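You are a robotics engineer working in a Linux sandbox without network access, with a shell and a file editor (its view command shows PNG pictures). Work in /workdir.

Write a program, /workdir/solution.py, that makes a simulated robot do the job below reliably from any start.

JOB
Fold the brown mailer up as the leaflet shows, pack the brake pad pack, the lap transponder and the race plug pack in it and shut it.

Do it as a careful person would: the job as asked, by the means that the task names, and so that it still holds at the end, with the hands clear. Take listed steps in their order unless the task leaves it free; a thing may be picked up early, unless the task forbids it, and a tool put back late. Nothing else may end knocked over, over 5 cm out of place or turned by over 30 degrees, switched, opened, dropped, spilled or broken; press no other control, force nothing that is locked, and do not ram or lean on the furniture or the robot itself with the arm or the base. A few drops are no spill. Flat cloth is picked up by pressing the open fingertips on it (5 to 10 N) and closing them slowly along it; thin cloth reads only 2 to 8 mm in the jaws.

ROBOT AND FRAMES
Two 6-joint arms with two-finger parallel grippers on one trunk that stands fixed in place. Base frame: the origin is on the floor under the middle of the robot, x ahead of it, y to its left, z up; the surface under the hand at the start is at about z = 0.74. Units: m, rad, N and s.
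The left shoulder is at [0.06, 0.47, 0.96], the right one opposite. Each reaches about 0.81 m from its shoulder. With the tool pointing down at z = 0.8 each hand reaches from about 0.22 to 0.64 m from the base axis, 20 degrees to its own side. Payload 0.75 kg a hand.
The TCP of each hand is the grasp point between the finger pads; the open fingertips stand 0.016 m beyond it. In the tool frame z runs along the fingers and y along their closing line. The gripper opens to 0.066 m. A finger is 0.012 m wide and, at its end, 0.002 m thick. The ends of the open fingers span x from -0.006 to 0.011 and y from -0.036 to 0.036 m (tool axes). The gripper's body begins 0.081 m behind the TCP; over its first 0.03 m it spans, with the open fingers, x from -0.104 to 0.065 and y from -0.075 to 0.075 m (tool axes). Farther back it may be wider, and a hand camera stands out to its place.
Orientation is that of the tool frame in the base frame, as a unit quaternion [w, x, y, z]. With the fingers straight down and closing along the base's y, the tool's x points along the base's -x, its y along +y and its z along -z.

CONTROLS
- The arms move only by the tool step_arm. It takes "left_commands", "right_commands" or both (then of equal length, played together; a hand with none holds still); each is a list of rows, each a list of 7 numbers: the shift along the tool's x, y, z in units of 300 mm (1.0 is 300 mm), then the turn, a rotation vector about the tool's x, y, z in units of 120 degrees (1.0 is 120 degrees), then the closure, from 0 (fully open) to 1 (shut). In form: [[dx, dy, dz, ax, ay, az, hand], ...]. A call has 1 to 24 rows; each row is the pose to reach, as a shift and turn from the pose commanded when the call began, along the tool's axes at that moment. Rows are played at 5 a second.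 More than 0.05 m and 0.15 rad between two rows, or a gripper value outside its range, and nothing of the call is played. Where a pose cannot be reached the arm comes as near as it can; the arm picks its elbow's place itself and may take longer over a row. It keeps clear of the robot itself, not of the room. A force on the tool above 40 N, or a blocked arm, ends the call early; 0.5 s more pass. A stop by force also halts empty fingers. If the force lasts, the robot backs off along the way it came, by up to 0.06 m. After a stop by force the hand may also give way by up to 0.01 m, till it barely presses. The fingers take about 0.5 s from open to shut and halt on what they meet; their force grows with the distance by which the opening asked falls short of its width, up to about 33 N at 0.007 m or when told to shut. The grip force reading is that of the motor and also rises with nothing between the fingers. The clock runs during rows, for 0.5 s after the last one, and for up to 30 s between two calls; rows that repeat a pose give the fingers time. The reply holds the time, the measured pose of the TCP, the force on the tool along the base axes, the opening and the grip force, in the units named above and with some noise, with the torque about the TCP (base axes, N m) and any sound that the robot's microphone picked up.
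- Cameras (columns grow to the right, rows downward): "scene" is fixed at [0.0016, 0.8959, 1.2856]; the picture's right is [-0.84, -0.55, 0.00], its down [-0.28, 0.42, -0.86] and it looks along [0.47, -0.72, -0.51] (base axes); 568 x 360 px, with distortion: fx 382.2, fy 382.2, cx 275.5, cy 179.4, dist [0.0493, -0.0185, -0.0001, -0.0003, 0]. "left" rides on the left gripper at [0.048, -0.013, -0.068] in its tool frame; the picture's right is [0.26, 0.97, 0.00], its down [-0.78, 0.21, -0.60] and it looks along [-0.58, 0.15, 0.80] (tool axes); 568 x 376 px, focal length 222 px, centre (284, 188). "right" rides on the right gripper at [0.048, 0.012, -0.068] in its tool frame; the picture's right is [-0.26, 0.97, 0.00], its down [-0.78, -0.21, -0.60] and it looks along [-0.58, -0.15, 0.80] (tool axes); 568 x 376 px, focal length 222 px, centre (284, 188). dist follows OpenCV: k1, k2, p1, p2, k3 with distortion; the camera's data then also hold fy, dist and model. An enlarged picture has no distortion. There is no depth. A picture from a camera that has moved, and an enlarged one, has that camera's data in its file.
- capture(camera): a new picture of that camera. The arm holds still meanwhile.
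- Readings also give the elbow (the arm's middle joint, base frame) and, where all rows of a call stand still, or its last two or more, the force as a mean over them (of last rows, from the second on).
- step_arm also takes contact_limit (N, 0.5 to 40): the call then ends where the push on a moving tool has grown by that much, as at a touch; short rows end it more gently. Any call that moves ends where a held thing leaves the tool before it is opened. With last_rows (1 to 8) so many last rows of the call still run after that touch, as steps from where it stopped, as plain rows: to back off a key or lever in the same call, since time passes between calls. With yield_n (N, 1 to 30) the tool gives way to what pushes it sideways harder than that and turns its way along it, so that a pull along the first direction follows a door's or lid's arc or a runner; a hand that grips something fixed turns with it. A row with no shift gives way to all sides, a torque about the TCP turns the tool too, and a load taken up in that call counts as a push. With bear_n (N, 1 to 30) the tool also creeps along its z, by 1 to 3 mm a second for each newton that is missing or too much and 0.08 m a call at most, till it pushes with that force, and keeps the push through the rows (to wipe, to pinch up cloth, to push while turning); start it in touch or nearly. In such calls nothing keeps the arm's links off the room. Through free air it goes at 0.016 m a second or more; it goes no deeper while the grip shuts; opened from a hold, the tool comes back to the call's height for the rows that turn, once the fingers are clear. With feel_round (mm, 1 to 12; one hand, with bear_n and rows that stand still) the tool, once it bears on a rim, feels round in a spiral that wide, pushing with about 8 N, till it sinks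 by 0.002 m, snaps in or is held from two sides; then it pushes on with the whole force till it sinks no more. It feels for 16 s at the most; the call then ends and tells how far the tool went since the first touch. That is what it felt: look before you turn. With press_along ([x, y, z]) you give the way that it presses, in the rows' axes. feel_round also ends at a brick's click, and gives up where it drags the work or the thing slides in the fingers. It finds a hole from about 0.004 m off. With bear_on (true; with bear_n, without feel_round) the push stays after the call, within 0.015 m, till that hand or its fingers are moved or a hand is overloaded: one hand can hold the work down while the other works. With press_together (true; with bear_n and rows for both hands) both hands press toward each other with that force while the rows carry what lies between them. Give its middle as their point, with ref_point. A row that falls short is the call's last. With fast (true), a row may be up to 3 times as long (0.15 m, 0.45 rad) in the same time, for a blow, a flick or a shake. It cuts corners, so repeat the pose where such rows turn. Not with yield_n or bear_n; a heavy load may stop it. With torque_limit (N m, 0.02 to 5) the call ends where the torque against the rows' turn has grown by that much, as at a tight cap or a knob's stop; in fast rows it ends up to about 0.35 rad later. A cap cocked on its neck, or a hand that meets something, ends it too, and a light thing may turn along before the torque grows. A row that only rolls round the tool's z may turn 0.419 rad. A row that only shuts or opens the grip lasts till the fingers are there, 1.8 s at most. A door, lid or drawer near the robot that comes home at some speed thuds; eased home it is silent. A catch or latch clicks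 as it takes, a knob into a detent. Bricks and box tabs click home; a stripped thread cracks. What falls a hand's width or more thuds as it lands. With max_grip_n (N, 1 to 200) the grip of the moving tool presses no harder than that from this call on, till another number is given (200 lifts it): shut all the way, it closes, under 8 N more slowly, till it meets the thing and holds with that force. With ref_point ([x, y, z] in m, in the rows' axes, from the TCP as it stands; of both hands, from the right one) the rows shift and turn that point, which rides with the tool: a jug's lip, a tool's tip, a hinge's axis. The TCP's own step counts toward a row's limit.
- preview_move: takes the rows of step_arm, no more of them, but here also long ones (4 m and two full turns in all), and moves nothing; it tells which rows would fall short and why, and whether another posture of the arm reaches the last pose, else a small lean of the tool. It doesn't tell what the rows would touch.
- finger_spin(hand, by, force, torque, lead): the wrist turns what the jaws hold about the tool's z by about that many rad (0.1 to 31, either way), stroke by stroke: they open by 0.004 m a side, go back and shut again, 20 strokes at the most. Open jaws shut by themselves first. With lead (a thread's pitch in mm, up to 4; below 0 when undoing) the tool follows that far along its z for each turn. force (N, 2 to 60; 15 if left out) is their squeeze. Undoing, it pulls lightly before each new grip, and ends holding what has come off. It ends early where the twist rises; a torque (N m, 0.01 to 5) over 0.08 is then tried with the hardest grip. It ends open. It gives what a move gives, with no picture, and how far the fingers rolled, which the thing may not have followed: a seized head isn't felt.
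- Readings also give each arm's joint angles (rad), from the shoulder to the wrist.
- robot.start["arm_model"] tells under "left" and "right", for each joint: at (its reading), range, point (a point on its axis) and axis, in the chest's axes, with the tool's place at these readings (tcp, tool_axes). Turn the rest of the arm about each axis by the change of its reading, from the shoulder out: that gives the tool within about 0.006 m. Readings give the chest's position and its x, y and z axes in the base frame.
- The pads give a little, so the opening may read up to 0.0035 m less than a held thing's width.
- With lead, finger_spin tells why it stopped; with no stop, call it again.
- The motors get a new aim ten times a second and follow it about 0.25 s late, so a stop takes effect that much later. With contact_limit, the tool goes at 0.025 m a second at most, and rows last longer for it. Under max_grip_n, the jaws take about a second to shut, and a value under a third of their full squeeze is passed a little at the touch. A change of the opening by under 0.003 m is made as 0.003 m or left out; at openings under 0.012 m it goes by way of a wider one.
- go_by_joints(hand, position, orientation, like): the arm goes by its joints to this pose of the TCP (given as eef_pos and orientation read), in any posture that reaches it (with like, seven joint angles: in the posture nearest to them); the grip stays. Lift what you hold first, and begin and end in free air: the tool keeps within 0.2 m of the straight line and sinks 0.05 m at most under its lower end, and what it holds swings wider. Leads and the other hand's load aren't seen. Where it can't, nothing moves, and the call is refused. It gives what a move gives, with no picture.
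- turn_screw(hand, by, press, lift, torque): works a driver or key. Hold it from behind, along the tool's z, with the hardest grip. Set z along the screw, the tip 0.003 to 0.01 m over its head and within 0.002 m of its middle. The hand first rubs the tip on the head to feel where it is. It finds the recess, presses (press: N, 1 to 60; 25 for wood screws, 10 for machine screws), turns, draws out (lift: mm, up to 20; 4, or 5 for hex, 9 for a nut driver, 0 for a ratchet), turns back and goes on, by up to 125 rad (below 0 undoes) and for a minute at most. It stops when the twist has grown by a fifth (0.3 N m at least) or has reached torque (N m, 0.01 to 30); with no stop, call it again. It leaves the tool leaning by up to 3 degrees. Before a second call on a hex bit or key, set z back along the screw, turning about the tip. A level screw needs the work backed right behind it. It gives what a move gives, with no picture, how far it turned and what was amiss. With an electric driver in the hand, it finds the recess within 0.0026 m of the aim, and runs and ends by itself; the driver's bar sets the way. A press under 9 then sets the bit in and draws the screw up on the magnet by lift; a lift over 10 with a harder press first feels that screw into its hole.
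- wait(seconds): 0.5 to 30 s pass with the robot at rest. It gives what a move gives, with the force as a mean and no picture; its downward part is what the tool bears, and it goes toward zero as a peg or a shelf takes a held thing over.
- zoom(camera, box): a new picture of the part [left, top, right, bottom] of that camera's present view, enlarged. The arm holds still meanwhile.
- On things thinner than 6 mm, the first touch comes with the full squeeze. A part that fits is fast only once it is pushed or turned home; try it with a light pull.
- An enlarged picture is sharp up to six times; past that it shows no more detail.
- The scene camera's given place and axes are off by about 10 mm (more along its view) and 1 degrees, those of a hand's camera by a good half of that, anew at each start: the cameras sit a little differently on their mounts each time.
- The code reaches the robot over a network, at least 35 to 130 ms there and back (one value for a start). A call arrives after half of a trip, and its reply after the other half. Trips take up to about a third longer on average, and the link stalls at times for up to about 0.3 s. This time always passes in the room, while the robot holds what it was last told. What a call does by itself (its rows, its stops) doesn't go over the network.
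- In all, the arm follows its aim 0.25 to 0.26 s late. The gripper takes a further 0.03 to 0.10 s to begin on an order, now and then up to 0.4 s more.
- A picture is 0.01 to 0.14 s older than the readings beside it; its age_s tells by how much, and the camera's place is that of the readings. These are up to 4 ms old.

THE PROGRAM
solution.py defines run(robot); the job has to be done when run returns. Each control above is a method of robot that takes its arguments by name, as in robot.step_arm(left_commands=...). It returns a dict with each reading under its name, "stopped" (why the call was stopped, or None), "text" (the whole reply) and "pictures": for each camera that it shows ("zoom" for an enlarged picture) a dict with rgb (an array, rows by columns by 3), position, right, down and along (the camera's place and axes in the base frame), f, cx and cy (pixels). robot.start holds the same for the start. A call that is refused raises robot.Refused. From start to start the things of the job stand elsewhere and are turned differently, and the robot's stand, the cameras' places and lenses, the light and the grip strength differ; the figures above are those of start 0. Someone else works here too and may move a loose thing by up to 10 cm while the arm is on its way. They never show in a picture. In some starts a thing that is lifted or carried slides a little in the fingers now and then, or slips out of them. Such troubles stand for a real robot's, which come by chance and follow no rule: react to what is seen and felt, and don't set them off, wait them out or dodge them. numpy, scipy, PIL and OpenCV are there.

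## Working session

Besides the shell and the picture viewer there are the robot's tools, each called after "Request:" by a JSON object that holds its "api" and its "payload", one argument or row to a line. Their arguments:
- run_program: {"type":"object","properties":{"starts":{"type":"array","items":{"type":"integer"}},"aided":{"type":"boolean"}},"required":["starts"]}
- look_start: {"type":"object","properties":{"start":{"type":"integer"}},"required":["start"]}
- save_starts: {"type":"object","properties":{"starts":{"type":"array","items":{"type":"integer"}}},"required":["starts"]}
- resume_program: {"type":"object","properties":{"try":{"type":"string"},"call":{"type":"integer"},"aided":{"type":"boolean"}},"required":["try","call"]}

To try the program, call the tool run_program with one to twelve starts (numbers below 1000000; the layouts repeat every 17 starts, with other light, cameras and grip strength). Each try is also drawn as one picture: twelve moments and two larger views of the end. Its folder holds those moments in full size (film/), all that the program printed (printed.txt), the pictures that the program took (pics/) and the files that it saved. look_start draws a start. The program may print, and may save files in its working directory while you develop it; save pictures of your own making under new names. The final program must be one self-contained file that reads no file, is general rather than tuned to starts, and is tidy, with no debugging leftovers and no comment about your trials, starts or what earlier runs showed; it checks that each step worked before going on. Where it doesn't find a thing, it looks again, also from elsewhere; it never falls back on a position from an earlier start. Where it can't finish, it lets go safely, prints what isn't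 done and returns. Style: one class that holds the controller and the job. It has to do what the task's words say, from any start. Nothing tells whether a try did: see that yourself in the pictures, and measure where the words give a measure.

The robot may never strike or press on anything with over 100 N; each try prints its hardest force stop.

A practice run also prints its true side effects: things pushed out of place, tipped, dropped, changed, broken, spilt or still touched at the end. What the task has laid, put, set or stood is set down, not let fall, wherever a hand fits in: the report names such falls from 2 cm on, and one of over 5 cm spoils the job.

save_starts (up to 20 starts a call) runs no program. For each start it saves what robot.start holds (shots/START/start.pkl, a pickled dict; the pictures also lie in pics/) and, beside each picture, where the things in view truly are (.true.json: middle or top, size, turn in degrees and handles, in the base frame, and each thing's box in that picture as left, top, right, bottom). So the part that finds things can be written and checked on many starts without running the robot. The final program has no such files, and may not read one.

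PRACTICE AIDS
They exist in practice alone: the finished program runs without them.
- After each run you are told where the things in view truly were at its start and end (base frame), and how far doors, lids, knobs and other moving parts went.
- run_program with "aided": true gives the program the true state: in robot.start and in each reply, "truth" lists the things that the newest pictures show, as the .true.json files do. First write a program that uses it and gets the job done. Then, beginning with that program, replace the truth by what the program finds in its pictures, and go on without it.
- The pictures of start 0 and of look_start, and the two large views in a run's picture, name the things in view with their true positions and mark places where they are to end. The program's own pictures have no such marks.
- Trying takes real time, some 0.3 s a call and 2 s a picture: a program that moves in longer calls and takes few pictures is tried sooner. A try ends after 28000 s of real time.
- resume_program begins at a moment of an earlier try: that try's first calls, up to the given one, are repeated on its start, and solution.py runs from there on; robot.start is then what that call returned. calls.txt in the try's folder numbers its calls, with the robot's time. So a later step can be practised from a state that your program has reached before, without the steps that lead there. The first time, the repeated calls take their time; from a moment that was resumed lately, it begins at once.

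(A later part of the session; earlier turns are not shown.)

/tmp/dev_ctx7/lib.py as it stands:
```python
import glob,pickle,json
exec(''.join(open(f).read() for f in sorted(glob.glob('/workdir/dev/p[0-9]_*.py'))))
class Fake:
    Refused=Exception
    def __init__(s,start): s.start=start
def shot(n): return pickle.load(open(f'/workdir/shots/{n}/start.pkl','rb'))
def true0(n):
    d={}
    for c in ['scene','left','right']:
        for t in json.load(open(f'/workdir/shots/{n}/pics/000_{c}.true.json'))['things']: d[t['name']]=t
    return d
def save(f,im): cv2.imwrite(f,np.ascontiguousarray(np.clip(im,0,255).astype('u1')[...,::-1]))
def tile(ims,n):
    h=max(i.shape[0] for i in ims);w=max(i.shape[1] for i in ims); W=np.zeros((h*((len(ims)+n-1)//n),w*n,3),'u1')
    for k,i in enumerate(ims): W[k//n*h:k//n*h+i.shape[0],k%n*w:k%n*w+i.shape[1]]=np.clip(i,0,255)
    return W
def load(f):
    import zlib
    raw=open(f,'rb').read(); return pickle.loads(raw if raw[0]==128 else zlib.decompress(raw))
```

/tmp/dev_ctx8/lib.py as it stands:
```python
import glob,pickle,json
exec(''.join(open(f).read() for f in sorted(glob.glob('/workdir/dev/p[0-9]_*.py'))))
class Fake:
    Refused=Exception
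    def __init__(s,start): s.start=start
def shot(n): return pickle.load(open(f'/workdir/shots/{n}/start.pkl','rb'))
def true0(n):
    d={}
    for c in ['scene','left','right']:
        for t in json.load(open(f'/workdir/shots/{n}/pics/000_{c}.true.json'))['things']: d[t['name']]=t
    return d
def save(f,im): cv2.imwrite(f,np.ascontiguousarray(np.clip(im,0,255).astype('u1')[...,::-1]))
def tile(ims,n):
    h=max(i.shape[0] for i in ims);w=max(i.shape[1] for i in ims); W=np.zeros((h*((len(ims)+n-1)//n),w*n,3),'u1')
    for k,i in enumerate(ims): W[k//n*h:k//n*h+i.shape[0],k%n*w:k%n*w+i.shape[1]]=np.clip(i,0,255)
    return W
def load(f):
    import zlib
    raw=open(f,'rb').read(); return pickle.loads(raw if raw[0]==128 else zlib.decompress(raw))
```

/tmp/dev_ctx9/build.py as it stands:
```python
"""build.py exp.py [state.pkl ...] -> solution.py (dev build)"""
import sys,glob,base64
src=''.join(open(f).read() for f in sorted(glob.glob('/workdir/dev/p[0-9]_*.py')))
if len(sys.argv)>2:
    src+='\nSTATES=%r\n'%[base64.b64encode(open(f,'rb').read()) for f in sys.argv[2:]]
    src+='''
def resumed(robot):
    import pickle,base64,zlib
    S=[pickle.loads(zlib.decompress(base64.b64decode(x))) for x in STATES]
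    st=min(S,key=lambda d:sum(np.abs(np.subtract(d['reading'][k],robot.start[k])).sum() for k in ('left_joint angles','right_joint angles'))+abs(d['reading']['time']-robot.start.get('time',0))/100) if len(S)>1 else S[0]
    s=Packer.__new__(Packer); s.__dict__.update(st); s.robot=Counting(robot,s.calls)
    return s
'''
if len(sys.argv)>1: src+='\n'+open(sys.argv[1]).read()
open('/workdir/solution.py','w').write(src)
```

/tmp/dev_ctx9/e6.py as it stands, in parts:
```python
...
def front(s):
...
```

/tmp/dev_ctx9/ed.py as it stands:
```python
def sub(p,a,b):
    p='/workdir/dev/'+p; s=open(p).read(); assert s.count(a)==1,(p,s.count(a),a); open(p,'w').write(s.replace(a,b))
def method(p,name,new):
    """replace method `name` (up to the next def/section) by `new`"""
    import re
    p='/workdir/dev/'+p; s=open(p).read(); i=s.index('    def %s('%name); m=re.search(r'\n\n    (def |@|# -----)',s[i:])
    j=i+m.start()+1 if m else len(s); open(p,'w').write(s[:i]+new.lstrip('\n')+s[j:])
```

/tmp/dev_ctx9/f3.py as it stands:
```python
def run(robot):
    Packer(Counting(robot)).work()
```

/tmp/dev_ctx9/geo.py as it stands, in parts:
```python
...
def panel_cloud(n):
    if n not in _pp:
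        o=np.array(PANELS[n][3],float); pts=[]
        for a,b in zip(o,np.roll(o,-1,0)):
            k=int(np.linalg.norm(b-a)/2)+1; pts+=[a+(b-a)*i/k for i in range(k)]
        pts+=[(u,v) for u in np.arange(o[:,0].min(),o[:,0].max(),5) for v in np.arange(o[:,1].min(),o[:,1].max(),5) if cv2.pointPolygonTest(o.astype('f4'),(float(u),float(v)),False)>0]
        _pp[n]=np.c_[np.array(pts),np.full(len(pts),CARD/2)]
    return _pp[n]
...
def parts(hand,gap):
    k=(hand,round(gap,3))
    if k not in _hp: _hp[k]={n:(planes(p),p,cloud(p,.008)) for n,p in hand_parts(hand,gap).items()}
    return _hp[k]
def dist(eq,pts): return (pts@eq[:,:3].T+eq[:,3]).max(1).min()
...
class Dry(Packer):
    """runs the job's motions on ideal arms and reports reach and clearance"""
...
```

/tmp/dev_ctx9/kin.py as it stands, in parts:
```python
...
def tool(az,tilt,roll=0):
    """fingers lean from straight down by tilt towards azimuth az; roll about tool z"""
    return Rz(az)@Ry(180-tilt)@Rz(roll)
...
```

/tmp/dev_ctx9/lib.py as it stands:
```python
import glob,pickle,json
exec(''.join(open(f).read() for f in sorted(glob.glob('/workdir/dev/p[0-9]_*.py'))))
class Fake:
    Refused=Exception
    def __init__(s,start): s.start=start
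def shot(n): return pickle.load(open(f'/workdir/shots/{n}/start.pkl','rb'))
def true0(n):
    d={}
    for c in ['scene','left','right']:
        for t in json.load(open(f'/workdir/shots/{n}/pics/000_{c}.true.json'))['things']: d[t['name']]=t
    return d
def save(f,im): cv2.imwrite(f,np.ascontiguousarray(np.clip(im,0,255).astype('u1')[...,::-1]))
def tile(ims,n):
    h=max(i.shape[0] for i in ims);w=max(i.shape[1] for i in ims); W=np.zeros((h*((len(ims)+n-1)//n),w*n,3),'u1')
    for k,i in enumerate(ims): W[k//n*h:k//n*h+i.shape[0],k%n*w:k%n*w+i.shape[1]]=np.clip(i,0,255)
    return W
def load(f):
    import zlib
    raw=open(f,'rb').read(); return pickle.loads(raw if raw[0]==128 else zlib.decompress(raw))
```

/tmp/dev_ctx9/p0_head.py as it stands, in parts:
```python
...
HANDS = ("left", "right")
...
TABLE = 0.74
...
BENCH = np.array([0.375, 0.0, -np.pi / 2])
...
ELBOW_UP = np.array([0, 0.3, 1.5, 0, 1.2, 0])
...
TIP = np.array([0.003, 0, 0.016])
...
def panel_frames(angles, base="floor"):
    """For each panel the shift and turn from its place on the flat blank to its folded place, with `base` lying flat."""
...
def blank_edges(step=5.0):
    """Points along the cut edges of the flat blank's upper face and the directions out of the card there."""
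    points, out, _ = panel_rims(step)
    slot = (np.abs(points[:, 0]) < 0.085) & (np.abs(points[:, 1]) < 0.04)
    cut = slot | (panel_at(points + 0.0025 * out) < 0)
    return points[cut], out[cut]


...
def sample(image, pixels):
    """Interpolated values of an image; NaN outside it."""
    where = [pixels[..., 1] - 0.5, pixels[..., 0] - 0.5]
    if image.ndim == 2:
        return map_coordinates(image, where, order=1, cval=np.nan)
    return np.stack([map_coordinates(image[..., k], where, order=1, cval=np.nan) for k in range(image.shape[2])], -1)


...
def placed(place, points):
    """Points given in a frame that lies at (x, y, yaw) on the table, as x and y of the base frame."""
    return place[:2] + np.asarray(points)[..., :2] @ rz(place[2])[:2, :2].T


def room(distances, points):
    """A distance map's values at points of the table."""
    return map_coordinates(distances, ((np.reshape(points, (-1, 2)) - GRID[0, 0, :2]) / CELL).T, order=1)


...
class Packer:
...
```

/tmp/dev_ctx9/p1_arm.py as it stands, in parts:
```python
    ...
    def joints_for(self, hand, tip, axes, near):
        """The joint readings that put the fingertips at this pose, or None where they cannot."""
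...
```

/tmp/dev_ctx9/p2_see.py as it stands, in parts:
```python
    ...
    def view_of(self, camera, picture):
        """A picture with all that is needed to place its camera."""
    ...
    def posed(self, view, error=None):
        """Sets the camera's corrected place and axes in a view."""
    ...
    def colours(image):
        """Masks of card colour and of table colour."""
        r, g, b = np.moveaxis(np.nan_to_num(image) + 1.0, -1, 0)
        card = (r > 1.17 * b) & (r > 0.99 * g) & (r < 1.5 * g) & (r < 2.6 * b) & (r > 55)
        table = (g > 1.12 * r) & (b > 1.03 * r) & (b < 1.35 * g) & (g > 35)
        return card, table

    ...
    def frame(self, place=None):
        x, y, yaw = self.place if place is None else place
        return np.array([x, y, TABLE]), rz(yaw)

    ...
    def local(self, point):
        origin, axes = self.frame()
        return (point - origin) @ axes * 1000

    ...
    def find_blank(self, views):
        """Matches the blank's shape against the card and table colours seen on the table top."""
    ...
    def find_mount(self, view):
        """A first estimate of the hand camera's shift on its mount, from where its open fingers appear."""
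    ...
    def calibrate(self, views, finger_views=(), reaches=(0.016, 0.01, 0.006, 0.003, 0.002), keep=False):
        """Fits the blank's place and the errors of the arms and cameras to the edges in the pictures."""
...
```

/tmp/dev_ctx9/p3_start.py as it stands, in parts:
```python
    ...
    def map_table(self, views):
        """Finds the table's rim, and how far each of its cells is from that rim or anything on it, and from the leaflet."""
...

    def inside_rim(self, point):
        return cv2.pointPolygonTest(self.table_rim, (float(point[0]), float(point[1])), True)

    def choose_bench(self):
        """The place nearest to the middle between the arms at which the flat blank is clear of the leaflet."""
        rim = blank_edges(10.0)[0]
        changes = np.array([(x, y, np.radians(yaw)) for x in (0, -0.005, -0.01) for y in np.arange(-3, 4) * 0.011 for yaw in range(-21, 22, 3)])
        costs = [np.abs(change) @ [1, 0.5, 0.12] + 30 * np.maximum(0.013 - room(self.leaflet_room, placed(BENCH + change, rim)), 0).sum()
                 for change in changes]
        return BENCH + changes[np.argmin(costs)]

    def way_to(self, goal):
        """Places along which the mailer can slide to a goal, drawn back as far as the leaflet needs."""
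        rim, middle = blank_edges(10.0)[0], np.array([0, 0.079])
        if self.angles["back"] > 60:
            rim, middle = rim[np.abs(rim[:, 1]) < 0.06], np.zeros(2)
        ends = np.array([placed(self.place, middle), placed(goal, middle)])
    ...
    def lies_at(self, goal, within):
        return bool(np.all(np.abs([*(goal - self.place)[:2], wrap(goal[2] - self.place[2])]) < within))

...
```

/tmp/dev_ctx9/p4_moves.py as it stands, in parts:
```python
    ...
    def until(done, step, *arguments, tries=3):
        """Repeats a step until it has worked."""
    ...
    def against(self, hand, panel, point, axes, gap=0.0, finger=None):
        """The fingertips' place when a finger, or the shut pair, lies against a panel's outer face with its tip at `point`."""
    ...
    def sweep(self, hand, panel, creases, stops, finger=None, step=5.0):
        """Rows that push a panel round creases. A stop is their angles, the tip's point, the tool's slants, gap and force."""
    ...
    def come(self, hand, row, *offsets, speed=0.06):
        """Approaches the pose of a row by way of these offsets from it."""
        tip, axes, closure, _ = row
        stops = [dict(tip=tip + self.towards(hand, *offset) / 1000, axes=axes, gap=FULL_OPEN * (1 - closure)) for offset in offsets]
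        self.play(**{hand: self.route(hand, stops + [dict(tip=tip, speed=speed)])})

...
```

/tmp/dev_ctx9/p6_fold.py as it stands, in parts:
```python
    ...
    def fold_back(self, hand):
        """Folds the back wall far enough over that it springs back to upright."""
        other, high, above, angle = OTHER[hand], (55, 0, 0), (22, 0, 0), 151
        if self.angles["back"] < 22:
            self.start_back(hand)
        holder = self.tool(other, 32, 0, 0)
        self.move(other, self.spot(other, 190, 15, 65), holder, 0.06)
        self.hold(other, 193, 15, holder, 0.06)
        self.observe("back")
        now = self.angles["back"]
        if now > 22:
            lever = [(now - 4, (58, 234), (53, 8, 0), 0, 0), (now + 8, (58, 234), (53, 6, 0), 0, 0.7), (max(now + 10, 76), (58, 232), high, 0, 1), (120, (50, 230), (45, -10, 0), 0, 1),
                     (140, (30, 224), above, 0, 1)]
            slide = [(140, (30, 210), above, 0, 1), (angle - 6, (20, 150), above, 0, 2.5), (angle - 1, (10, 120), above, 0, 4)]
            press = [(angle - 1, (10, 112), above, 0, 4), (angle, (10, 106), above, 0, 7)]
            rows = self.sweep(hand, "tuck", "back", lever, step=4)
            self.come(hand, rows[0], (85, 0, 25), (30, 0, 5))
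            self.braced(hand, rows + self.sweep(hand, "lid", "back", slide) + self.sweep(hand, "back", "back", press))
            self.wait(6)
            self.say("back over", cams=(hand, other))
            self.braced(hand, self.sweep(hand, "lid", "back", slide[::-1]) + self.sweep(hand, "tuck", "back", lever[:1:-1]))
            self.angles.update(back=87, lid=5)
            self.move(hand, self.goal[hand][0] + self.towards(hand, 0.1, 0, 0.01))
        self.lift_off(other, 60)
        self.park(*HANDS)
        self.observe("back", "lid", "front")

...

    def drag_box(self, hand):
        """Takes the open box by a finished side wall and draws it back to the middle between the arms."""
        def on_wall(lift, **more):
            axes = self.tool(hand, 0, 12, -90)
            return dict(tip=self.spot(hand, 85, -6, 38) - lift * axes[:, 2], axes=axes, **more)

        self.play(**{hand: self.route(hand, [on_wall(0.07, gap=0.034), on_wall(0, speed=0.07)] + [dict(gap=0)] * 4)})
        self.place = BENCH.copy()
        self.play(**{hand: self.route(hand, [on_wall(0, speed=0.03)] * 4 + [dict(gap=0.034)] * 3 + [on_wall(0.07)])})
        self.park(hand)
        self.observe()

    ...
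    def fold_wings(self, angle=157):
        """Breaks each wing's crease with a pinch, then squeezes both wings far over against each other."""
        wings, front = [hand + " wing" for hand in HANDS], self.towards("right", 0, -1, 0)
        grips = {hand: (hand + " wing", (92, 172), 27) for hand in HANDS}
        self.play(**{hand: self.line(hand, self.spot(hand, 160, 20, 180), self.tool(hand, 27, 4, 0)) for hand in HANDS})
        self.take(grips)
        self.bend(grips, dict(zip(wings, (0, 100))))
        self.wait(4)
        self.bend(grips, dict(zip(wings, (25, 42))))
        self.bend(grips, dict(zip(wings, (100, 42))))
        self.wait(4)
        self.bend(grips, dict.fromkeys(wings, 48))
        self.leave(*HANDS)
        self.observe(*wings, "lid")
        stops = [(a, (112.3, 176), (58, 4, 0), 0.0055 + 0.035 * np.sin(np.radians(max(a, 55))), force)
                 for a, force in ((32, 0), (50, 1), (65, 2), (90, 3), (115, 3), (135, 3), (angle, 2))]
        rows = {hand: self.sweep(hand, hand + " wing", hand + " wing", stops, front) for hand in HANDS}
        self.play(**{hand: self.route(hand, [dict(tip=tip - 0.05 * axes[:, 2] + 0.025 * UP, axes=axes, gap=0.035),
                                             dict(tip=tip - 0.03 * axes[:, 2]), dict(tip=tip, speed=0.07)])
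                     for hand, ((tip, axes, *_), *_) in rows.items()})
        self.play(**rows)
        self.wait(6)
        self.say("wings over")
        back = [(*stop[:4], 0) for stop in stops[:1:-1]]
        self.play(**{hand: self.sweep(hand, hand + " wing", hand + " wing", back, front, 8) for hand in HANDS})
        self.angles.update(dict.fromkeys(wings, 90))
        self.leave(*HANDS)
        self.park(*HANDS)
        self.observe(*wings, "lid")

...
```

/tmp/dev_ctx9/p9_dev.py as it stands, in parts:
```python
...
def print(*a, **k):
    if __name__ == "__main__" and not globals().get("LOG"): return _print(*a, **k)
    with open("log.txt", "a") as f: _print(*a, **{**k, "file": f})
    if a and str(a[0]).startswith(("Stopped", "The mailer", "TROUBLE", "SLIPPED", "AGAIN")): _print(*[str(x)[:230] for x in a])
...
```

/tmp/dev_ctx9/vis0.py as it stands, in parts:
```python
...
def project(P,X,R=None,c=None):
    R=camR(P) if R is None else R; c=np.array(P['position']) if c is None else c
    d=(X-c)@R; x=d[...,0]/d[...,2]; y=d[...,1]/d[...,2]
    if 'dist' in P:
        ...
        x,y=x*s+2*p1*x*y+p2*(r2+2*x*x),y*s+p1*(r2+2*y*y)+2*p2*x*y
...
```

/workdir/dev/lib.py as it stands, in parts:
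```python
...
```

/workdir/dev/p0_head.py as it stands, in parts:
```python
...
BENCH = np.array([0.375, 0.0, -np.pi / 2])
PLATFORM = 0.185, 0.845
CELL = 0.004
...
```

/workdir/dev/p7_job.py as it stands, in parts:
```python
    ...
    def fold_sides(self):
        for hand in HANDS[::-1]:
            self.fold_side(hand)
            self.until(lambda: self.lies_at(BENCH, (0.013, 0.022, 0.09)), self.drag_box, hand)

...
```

```bash
cd /workdir; cat > /tmp/r3.py <<'E'
exec(open('/workdir/dev/lib.py').read()); exec(open('/workdir/dev/geo.py').read())
s=Dry((.375,0,-90)); s.angles.update(front=86)
def limit(panel,point,sl,a,h='left',y=0,yaw=-90):
    s.angles['back']=a; best=None
    for x in np.arange(.35,.45,.002):
        s.place=np.array([x,y,np.radians(yaw)]); ax=s.tool(h,*sl); tip=s.against(h,panel,point,ax)
        q=s.joints_for(h,tip,ax,ELBOW_UP)
        if q is None: break
        best=x,q,s.local(tip)
    # clearance to the wing
    s.place=np.array([.36,y,np.radians(yaw)]); ax=s.tool(h,*sl); tip=s.against(h,panel,point,ax)
    F=panel_frames(s.angles); o,R=s.frame(); tcp=tip-ax@TIP; d={}
    for pn in (h+' wing','lid'):
        w=o+(F[pn][0]+panel_cloud(pn)@F[pn][1].T)@R.T/1000; l=(w-tcp)@ax
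        d[pn]=round(min(dist(eq,l)-.0014 for eq,_,_ in parts(h,0).values())*1000)
    return round(best[0],3),best[1].round(2),best[2].round(0),d
for a in (26,29):
  for pt,sl in (((58,234),(53,8,0)),((58,234),(53,16,0)),((58,234),(53,24,0)),((58,234),(60,8,0)),((58,234),(60,20,0)),((58,234),(66,20,0)),((58,234),(66,35,0)),((58,230),(60,20,0)),((60,238),(66,40,0))):
    print(a,pt,sl,*limit('tuck',pt,sl,a))
E
python3 /tmp/r3.py
```

```text
26 (58, 234) (53, 8, 0) 0.38 [-0.43  1.19  0.71 -1.01  0.96  1.71] [-58. 231.  50.] {'left wing': 13, 'lid': 7}
26 (58, 234) (53, 16, 0) 0.396 [-0.43  1.18  0.74 -1.05  0.86  1.86] [-58. 230.  51.] {'left wing': 8, 'lid': 3}
26 (58, 234) (53, 24, 0) 0.414 [-0.43  1.19  0.73 -1.09  0.78  2.  ] [-58. 230.  52.] {'left wing': 4, 'lid': -2}
26 (58, 234) (60, 8, 0) 0.38 [-0.4   1.19  0.77 -1.19  0.98  1.87] [-58. 228.  55.] {'left wing': 12, 'lid': 7}
26 (58, 234) (60, 20, 0) 0.4 [-0.4   1.18  0.79 -1.26  0.87  2.1 ] [-58. 227.  57.] {'left wing': 7, 'lid': 2}
26 (58, 234) (66, 20, 0) 0.392 [-0.39  1.18  0.85 -1.41  0.93  2.24] [-58. 225.  60.] {'left wing': 7, 'lid': 3}
26 (58, 234) (66, 35, 0) 0.408 [-0.39  1.19  0.87  1.6  -0.86 -0.55] [-58. 226.  60.] {'left wing': 0, 'lid': -1}
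26 (58, 230) (60, 20, 0) 0.404 [-0.4   1.19  0.79 -1.26  0.87  2.1 ] [-58. 224.  55.] {'left wing': 3, 'lid': -2}
26 (60, 238) (66, 40, 0) 0.41 [-0.39  1.19  0.89  1.55 -0.84 -0.43] [-60. 229.  63.] {'left wing': 2, 'lid': 1}
29 (58, 234) (53, 8, 0) 0.386 [-0.42  1.19  0.68 -0.99  0.98  1.68] [-58. 228.  58.] {'left wing': 14, 'lid': 9}
29 (58, 234) (53, 16, 0) 0.402 [-0.43  1.18  0.7  -1.02  0.88  1.82] [-58. 228.  59.] {'left wing': 10, 'lid': 4}
29 (58, 234) (53, 24, 0) 0.418 [-0.43  1.18  0.72 -1.07  0.79  1.98] [-58. 227.  61.] {'left wing': 5, 'lid': 0}
29 (58, 234) (60, 8, 0) 0.386 [-0.4   1.18  0.74 -1.17  0.99  1.84] [-58. 225.  64.] {'left wing': 13, 'lid': 9}
29 (58, 234) (60, 20, 0) 0.408 [-0.4   1.19  0.75 -1.23  0.89  2.06] [-58. 224.  65.] {'left wing': 8, 'lid': 3}
29 (58, 234) (66, 20, 0) 0.4 [-0.39  1.19  0.81 -1.38  0.94  2.2 ] [-58. 222.  69.] {'left wing': 8, 'lid': 4}
29 (58, 234) (66, 35, 0) 0.416 [-0.39  1.19  0.85  1.63 -0.86 -0.59] [-58. 222.  69.] {'left wing': 2, 'lid': -2}
29 (58, 230) (60, 20, 0) 0.41 [-0.4   1.18  0.76 -1.24  0.88  2.07] [-58. 221.  63.] {'left wing': 4, 'lid': 0}
29 (60, 238) (66, 40, 0) 0.42 [-0.39  1.19  0.85  1.59 -0.85 -0.48] [-60. 225.  72.] {'left wing': 4, 'lid': 1}
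```

```bash
cd /workdir; cat > /tmp/r4.py <<'E'
exec(open('/workdir/dev/lib.py').read())
from multiprocessing import Pool
def f(n):
    s=Packer(Fake(shot(n))); P=s.robot.start['pictures']
    views=[s.view_of(c,P[c]) for c in ('scene',*HANDS)]
    for v in views[1:]: s.find_mount(v); s.posed(v)
    sc,s.place=s.find_blank(views); s.calibrate(views,views[1:])
    out=[]
    for v in views:
        s.posed(v); r=[]
        for y in (-.1,0,.1):
            xs=np.arange(.1,.4,.002); px,d=project(v,np.c_[xs,xs*0+y,xs*0+TABLE]); t=s.colours(sample(v['image'],px))[1]
            t=np.convolve(t,np.ones(5),'valid')>4.5
            r.append(xs[t.argmax()] if t.any() else np.nan)
        out.append(np.round(r,3))
    return n,s.place[:2].round(3),round(np.degrees(s.place[2])),*out
for r in Pool(2).imap(f,range(17)): print(*r)
E
python3 /tmp/r4.py
```

```text
0 [0.48  0.203] 33 [0.24  0.232 0.224] [nan nan nan] [0.268 0.294   nan]
1 [ 0.445 -0.127] -134 [0.244 0.254 0.266] [0.29  0.268 0.266] [nan nan nan]
2 [ 0.292 -0.066] -106 [  nan 0.18  0.182] [  nan   nan 0.242] [nan nan nan]
3 [ 0.341 -0.122] -81 [  nan   nan 0.242] [  nan   nan 0.244] [nan nan nan]
4 [0.321 0.033] -87 [0.182 0.182 0.18 ] [nan nan nan] [0.388   nan   nan]
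5 [0.364 0.005] -90 [0.218 0.214 0.21 ] [nan nan nan] [nan nan nan]
6 [ 0.359 -0.154] -87 [  nan 0.258 0.252] [ nan 0.26 0.25] [nan nan nan]
7 [ 0.299 -0.164] -103 [  nan 0.216 0.228] [  nan 0.224 0.238] [nan nan nan]
8 [ 0.374 -0.074] -109 [  nan 0.254 0.258] [  nan 0.266 0.268] [  nan   nan 0.338]
9 [ 0.29  -0.092] -90 [  nan   nan 0.214] [0.384   nan 0.216] [nan nan nan]
10 [0.319 0.006] -106 [ nan  nan 0.21] [nan nan nan] [nan nan nan]
11 [0.369 0.025] -63 [0.236 0.234   nan] [nan nan nan] [0.236 0.232   nan]
12 [0.347 0.046] -108 [nan nan nan] [nan nan nan] [nan nan nan]
13 [ 0.333 -0.049] -109 [  nan 0.222 0.236] [  nan   nan 0.206] [nan nan nan]
14 [0.359 0.066] -79 [0.19  0.192 0.194] [0.244 0.216 0.192] [0.314   nan   nan]
15 [ 0.411 -0.14 ] -20 [  nan 0.204 0.206] [  nan 0.208 0.206] [nan nan nan]
16 [0.329 0.032] -83 [0.208 0.204   nan] [nan nan nan] [nan nan nan]
```

```bash
cd /workdir; cat > /tmp/e.py <<'E'
exec(open('/workdir/dev/ed.py').read())
sub('p3_start.py','''    def inside_rim(self, point):
        return cv2.pointPolygonTest(self.table_rim, (float(point[0]), float(point[1])), True)

''','')
method('p3_start.py','choose_bench','''
    def choose_bench(self):
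        """The place nearest to the bench where the flat blank is clear of the leaflet and leaves a finger room on the table in front."""
        rim = blank_edges(10.0)[0]

        def cost(place):
            on_leaflet = np.maximum(0.013 - room(self.leaflet_room, placed(place, rim)), 0).sum()
            off_table = max(0.009 - cv2.pointPolygonTest(self.table_rim, placed(place, [0, -0.113]), True), 0)
            return np.abs(place - BENCH) @ [1, 0.5, 0.12] + 30 * (on_leaflet + off_table)

        changes = product(np.arange(-2, 6) * 0.005, np.arange(-3, 4) * 0.011, np.radians(np.arange(-21, 22, 3)))
        return min((BENCH + change for change in changes), key=cost)
''')
sub('p6_fold.py','''            lever = [(now - 4, (58, 234), (53, 8, 0), 0, 0), (now + 8, (58, 234), (53, 6, 0), 0, 0.7), (max(now + 10, 76), (58, 232), high, 0, 1), (120, (50, 230), (45, -10, 0), 0, 1),
                     (140, (30, 224), above, 0, 1)]
''','''            for slant in (8, 14, 20, 26):
                point = 58, 232 + slant / 4
                lever = [(now - 4, point, (53, slant, 0), 0, 0), (now + 8, point, (53, slant - 2, 0), 0, 0.7),
                         (max(now + 10, 76), (58, 232), high, 0, 1), (120, (50, 230), (45, -10, 0), 0, 1), (140, (30, 224), above, 0, 1)]
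                rows = self.sweep(hand, "tuck", "back", lever, step=4)
                if self.joints_for(hand, rows[0][0] + [0.003, 0, 0], rows[0][1], ELBOW_UP) is not None:
                    break
''')
sub('p6_fold.py','''            rows = self.sweep(hand, "tuck", "back", lever, step=4)
            self.come(hand, rows[0], (85''','''            self.come(hand, rows[0], (85''')
sub('p6_fold.py','''        self.place = BENCH.copy()''','''        self.place = BOX_PLACE.copy()''')
sub('p6_fold.py','''    def drag_box(self, hand):''','''    def centre_box(self, hand):
        self.until(lambda: self.lies_at(BOX_PLACE, (0.013, 0.022, 0.09)), self.drag_box, hand)

    def drag_box(self, hand):''')
sub('p7_job.py','''            self.until(lambda: self.lies_at(BENCH, (0.013, 0.022, 0.09)), self.drag_box, hand)''','''            self.centre_box(hand)''')
sub('p6_fold.py','''        grips = {hand: (hand + " wing", (92, 172), 27) for hand in HANDS}
''','''        grips = {hand: (hand + " wing", (92, 172), 27) for hand in HANDS}
        self.centre_box("right")
''')
sub('p0_head.py','''PLATFORM =''','''BOX_PLACE = np.array([0.368, 0.0, -np.pi / 2])
PLATFORM =''')
E
python3 /tmp/e.py; cat > /tmp/r5.py <<'E'
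exec(open('/workdir/dev/lib.py').read())
import re
for d in sorted(glob.glob('/workdir/data/060_*')):
    f=min(glob.glob(d+'/s*.pkl'),key=lambda f:int(re.findall(r's(\d+)\.pkl',f)[0]))
    s=Packer.__new__(Packer); s.__dict__.update(load(f))
    if s.__dict__.get('table_rim') is None:
        o=load(sorted(glob.glob(d+'/o*.pkl'))[0]); V=o['views']
        for v in V: v['image']=cv2.imdecode(v['image'],1).astype('f4')
        s.place=o['place']; s.things={}; s.map_table(V)
    print(d,(s.choose_bench()-BENCH).round(3))
E
python3 /tmp/r5.py; python3 /tmp/r2.py; python3 dev/build.py dev/f3.py; python3 dev/lint.py
```

```text
/workdir/data/060_10 [-0.01   0.022  0.   ]
/workdir/data/060_13 [0.    0.033 0.367]
/workdir/data/060_2 [-0.01   0.033  0.262]
/workdir/data/060_7 [0. 0. 0.]
/workdir/data/060_8 [0.015 0.    0.   ]
/workdir/data/060_9 [0. 0. 0.]
0 -90 (15, 33) [0.411 0.411]
0 -90 (12, 30) [0.411 0.411]
-0.015 -90 (15, 33) [0.408 0.411]
0.02 -90 (15, 33) [0.411 0.411]
0 -94 (15, 33) [0.393 0.399]
0.02 -80 (15, 33) [0.411 0.411]
bad call come 1599
no attr told 1993
unused run
unused local outline {'flat'}
unused local let_go {'gap'}
unused local report {'sd'}
unused local trace {'row'}
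unused local dump {'name'}
```

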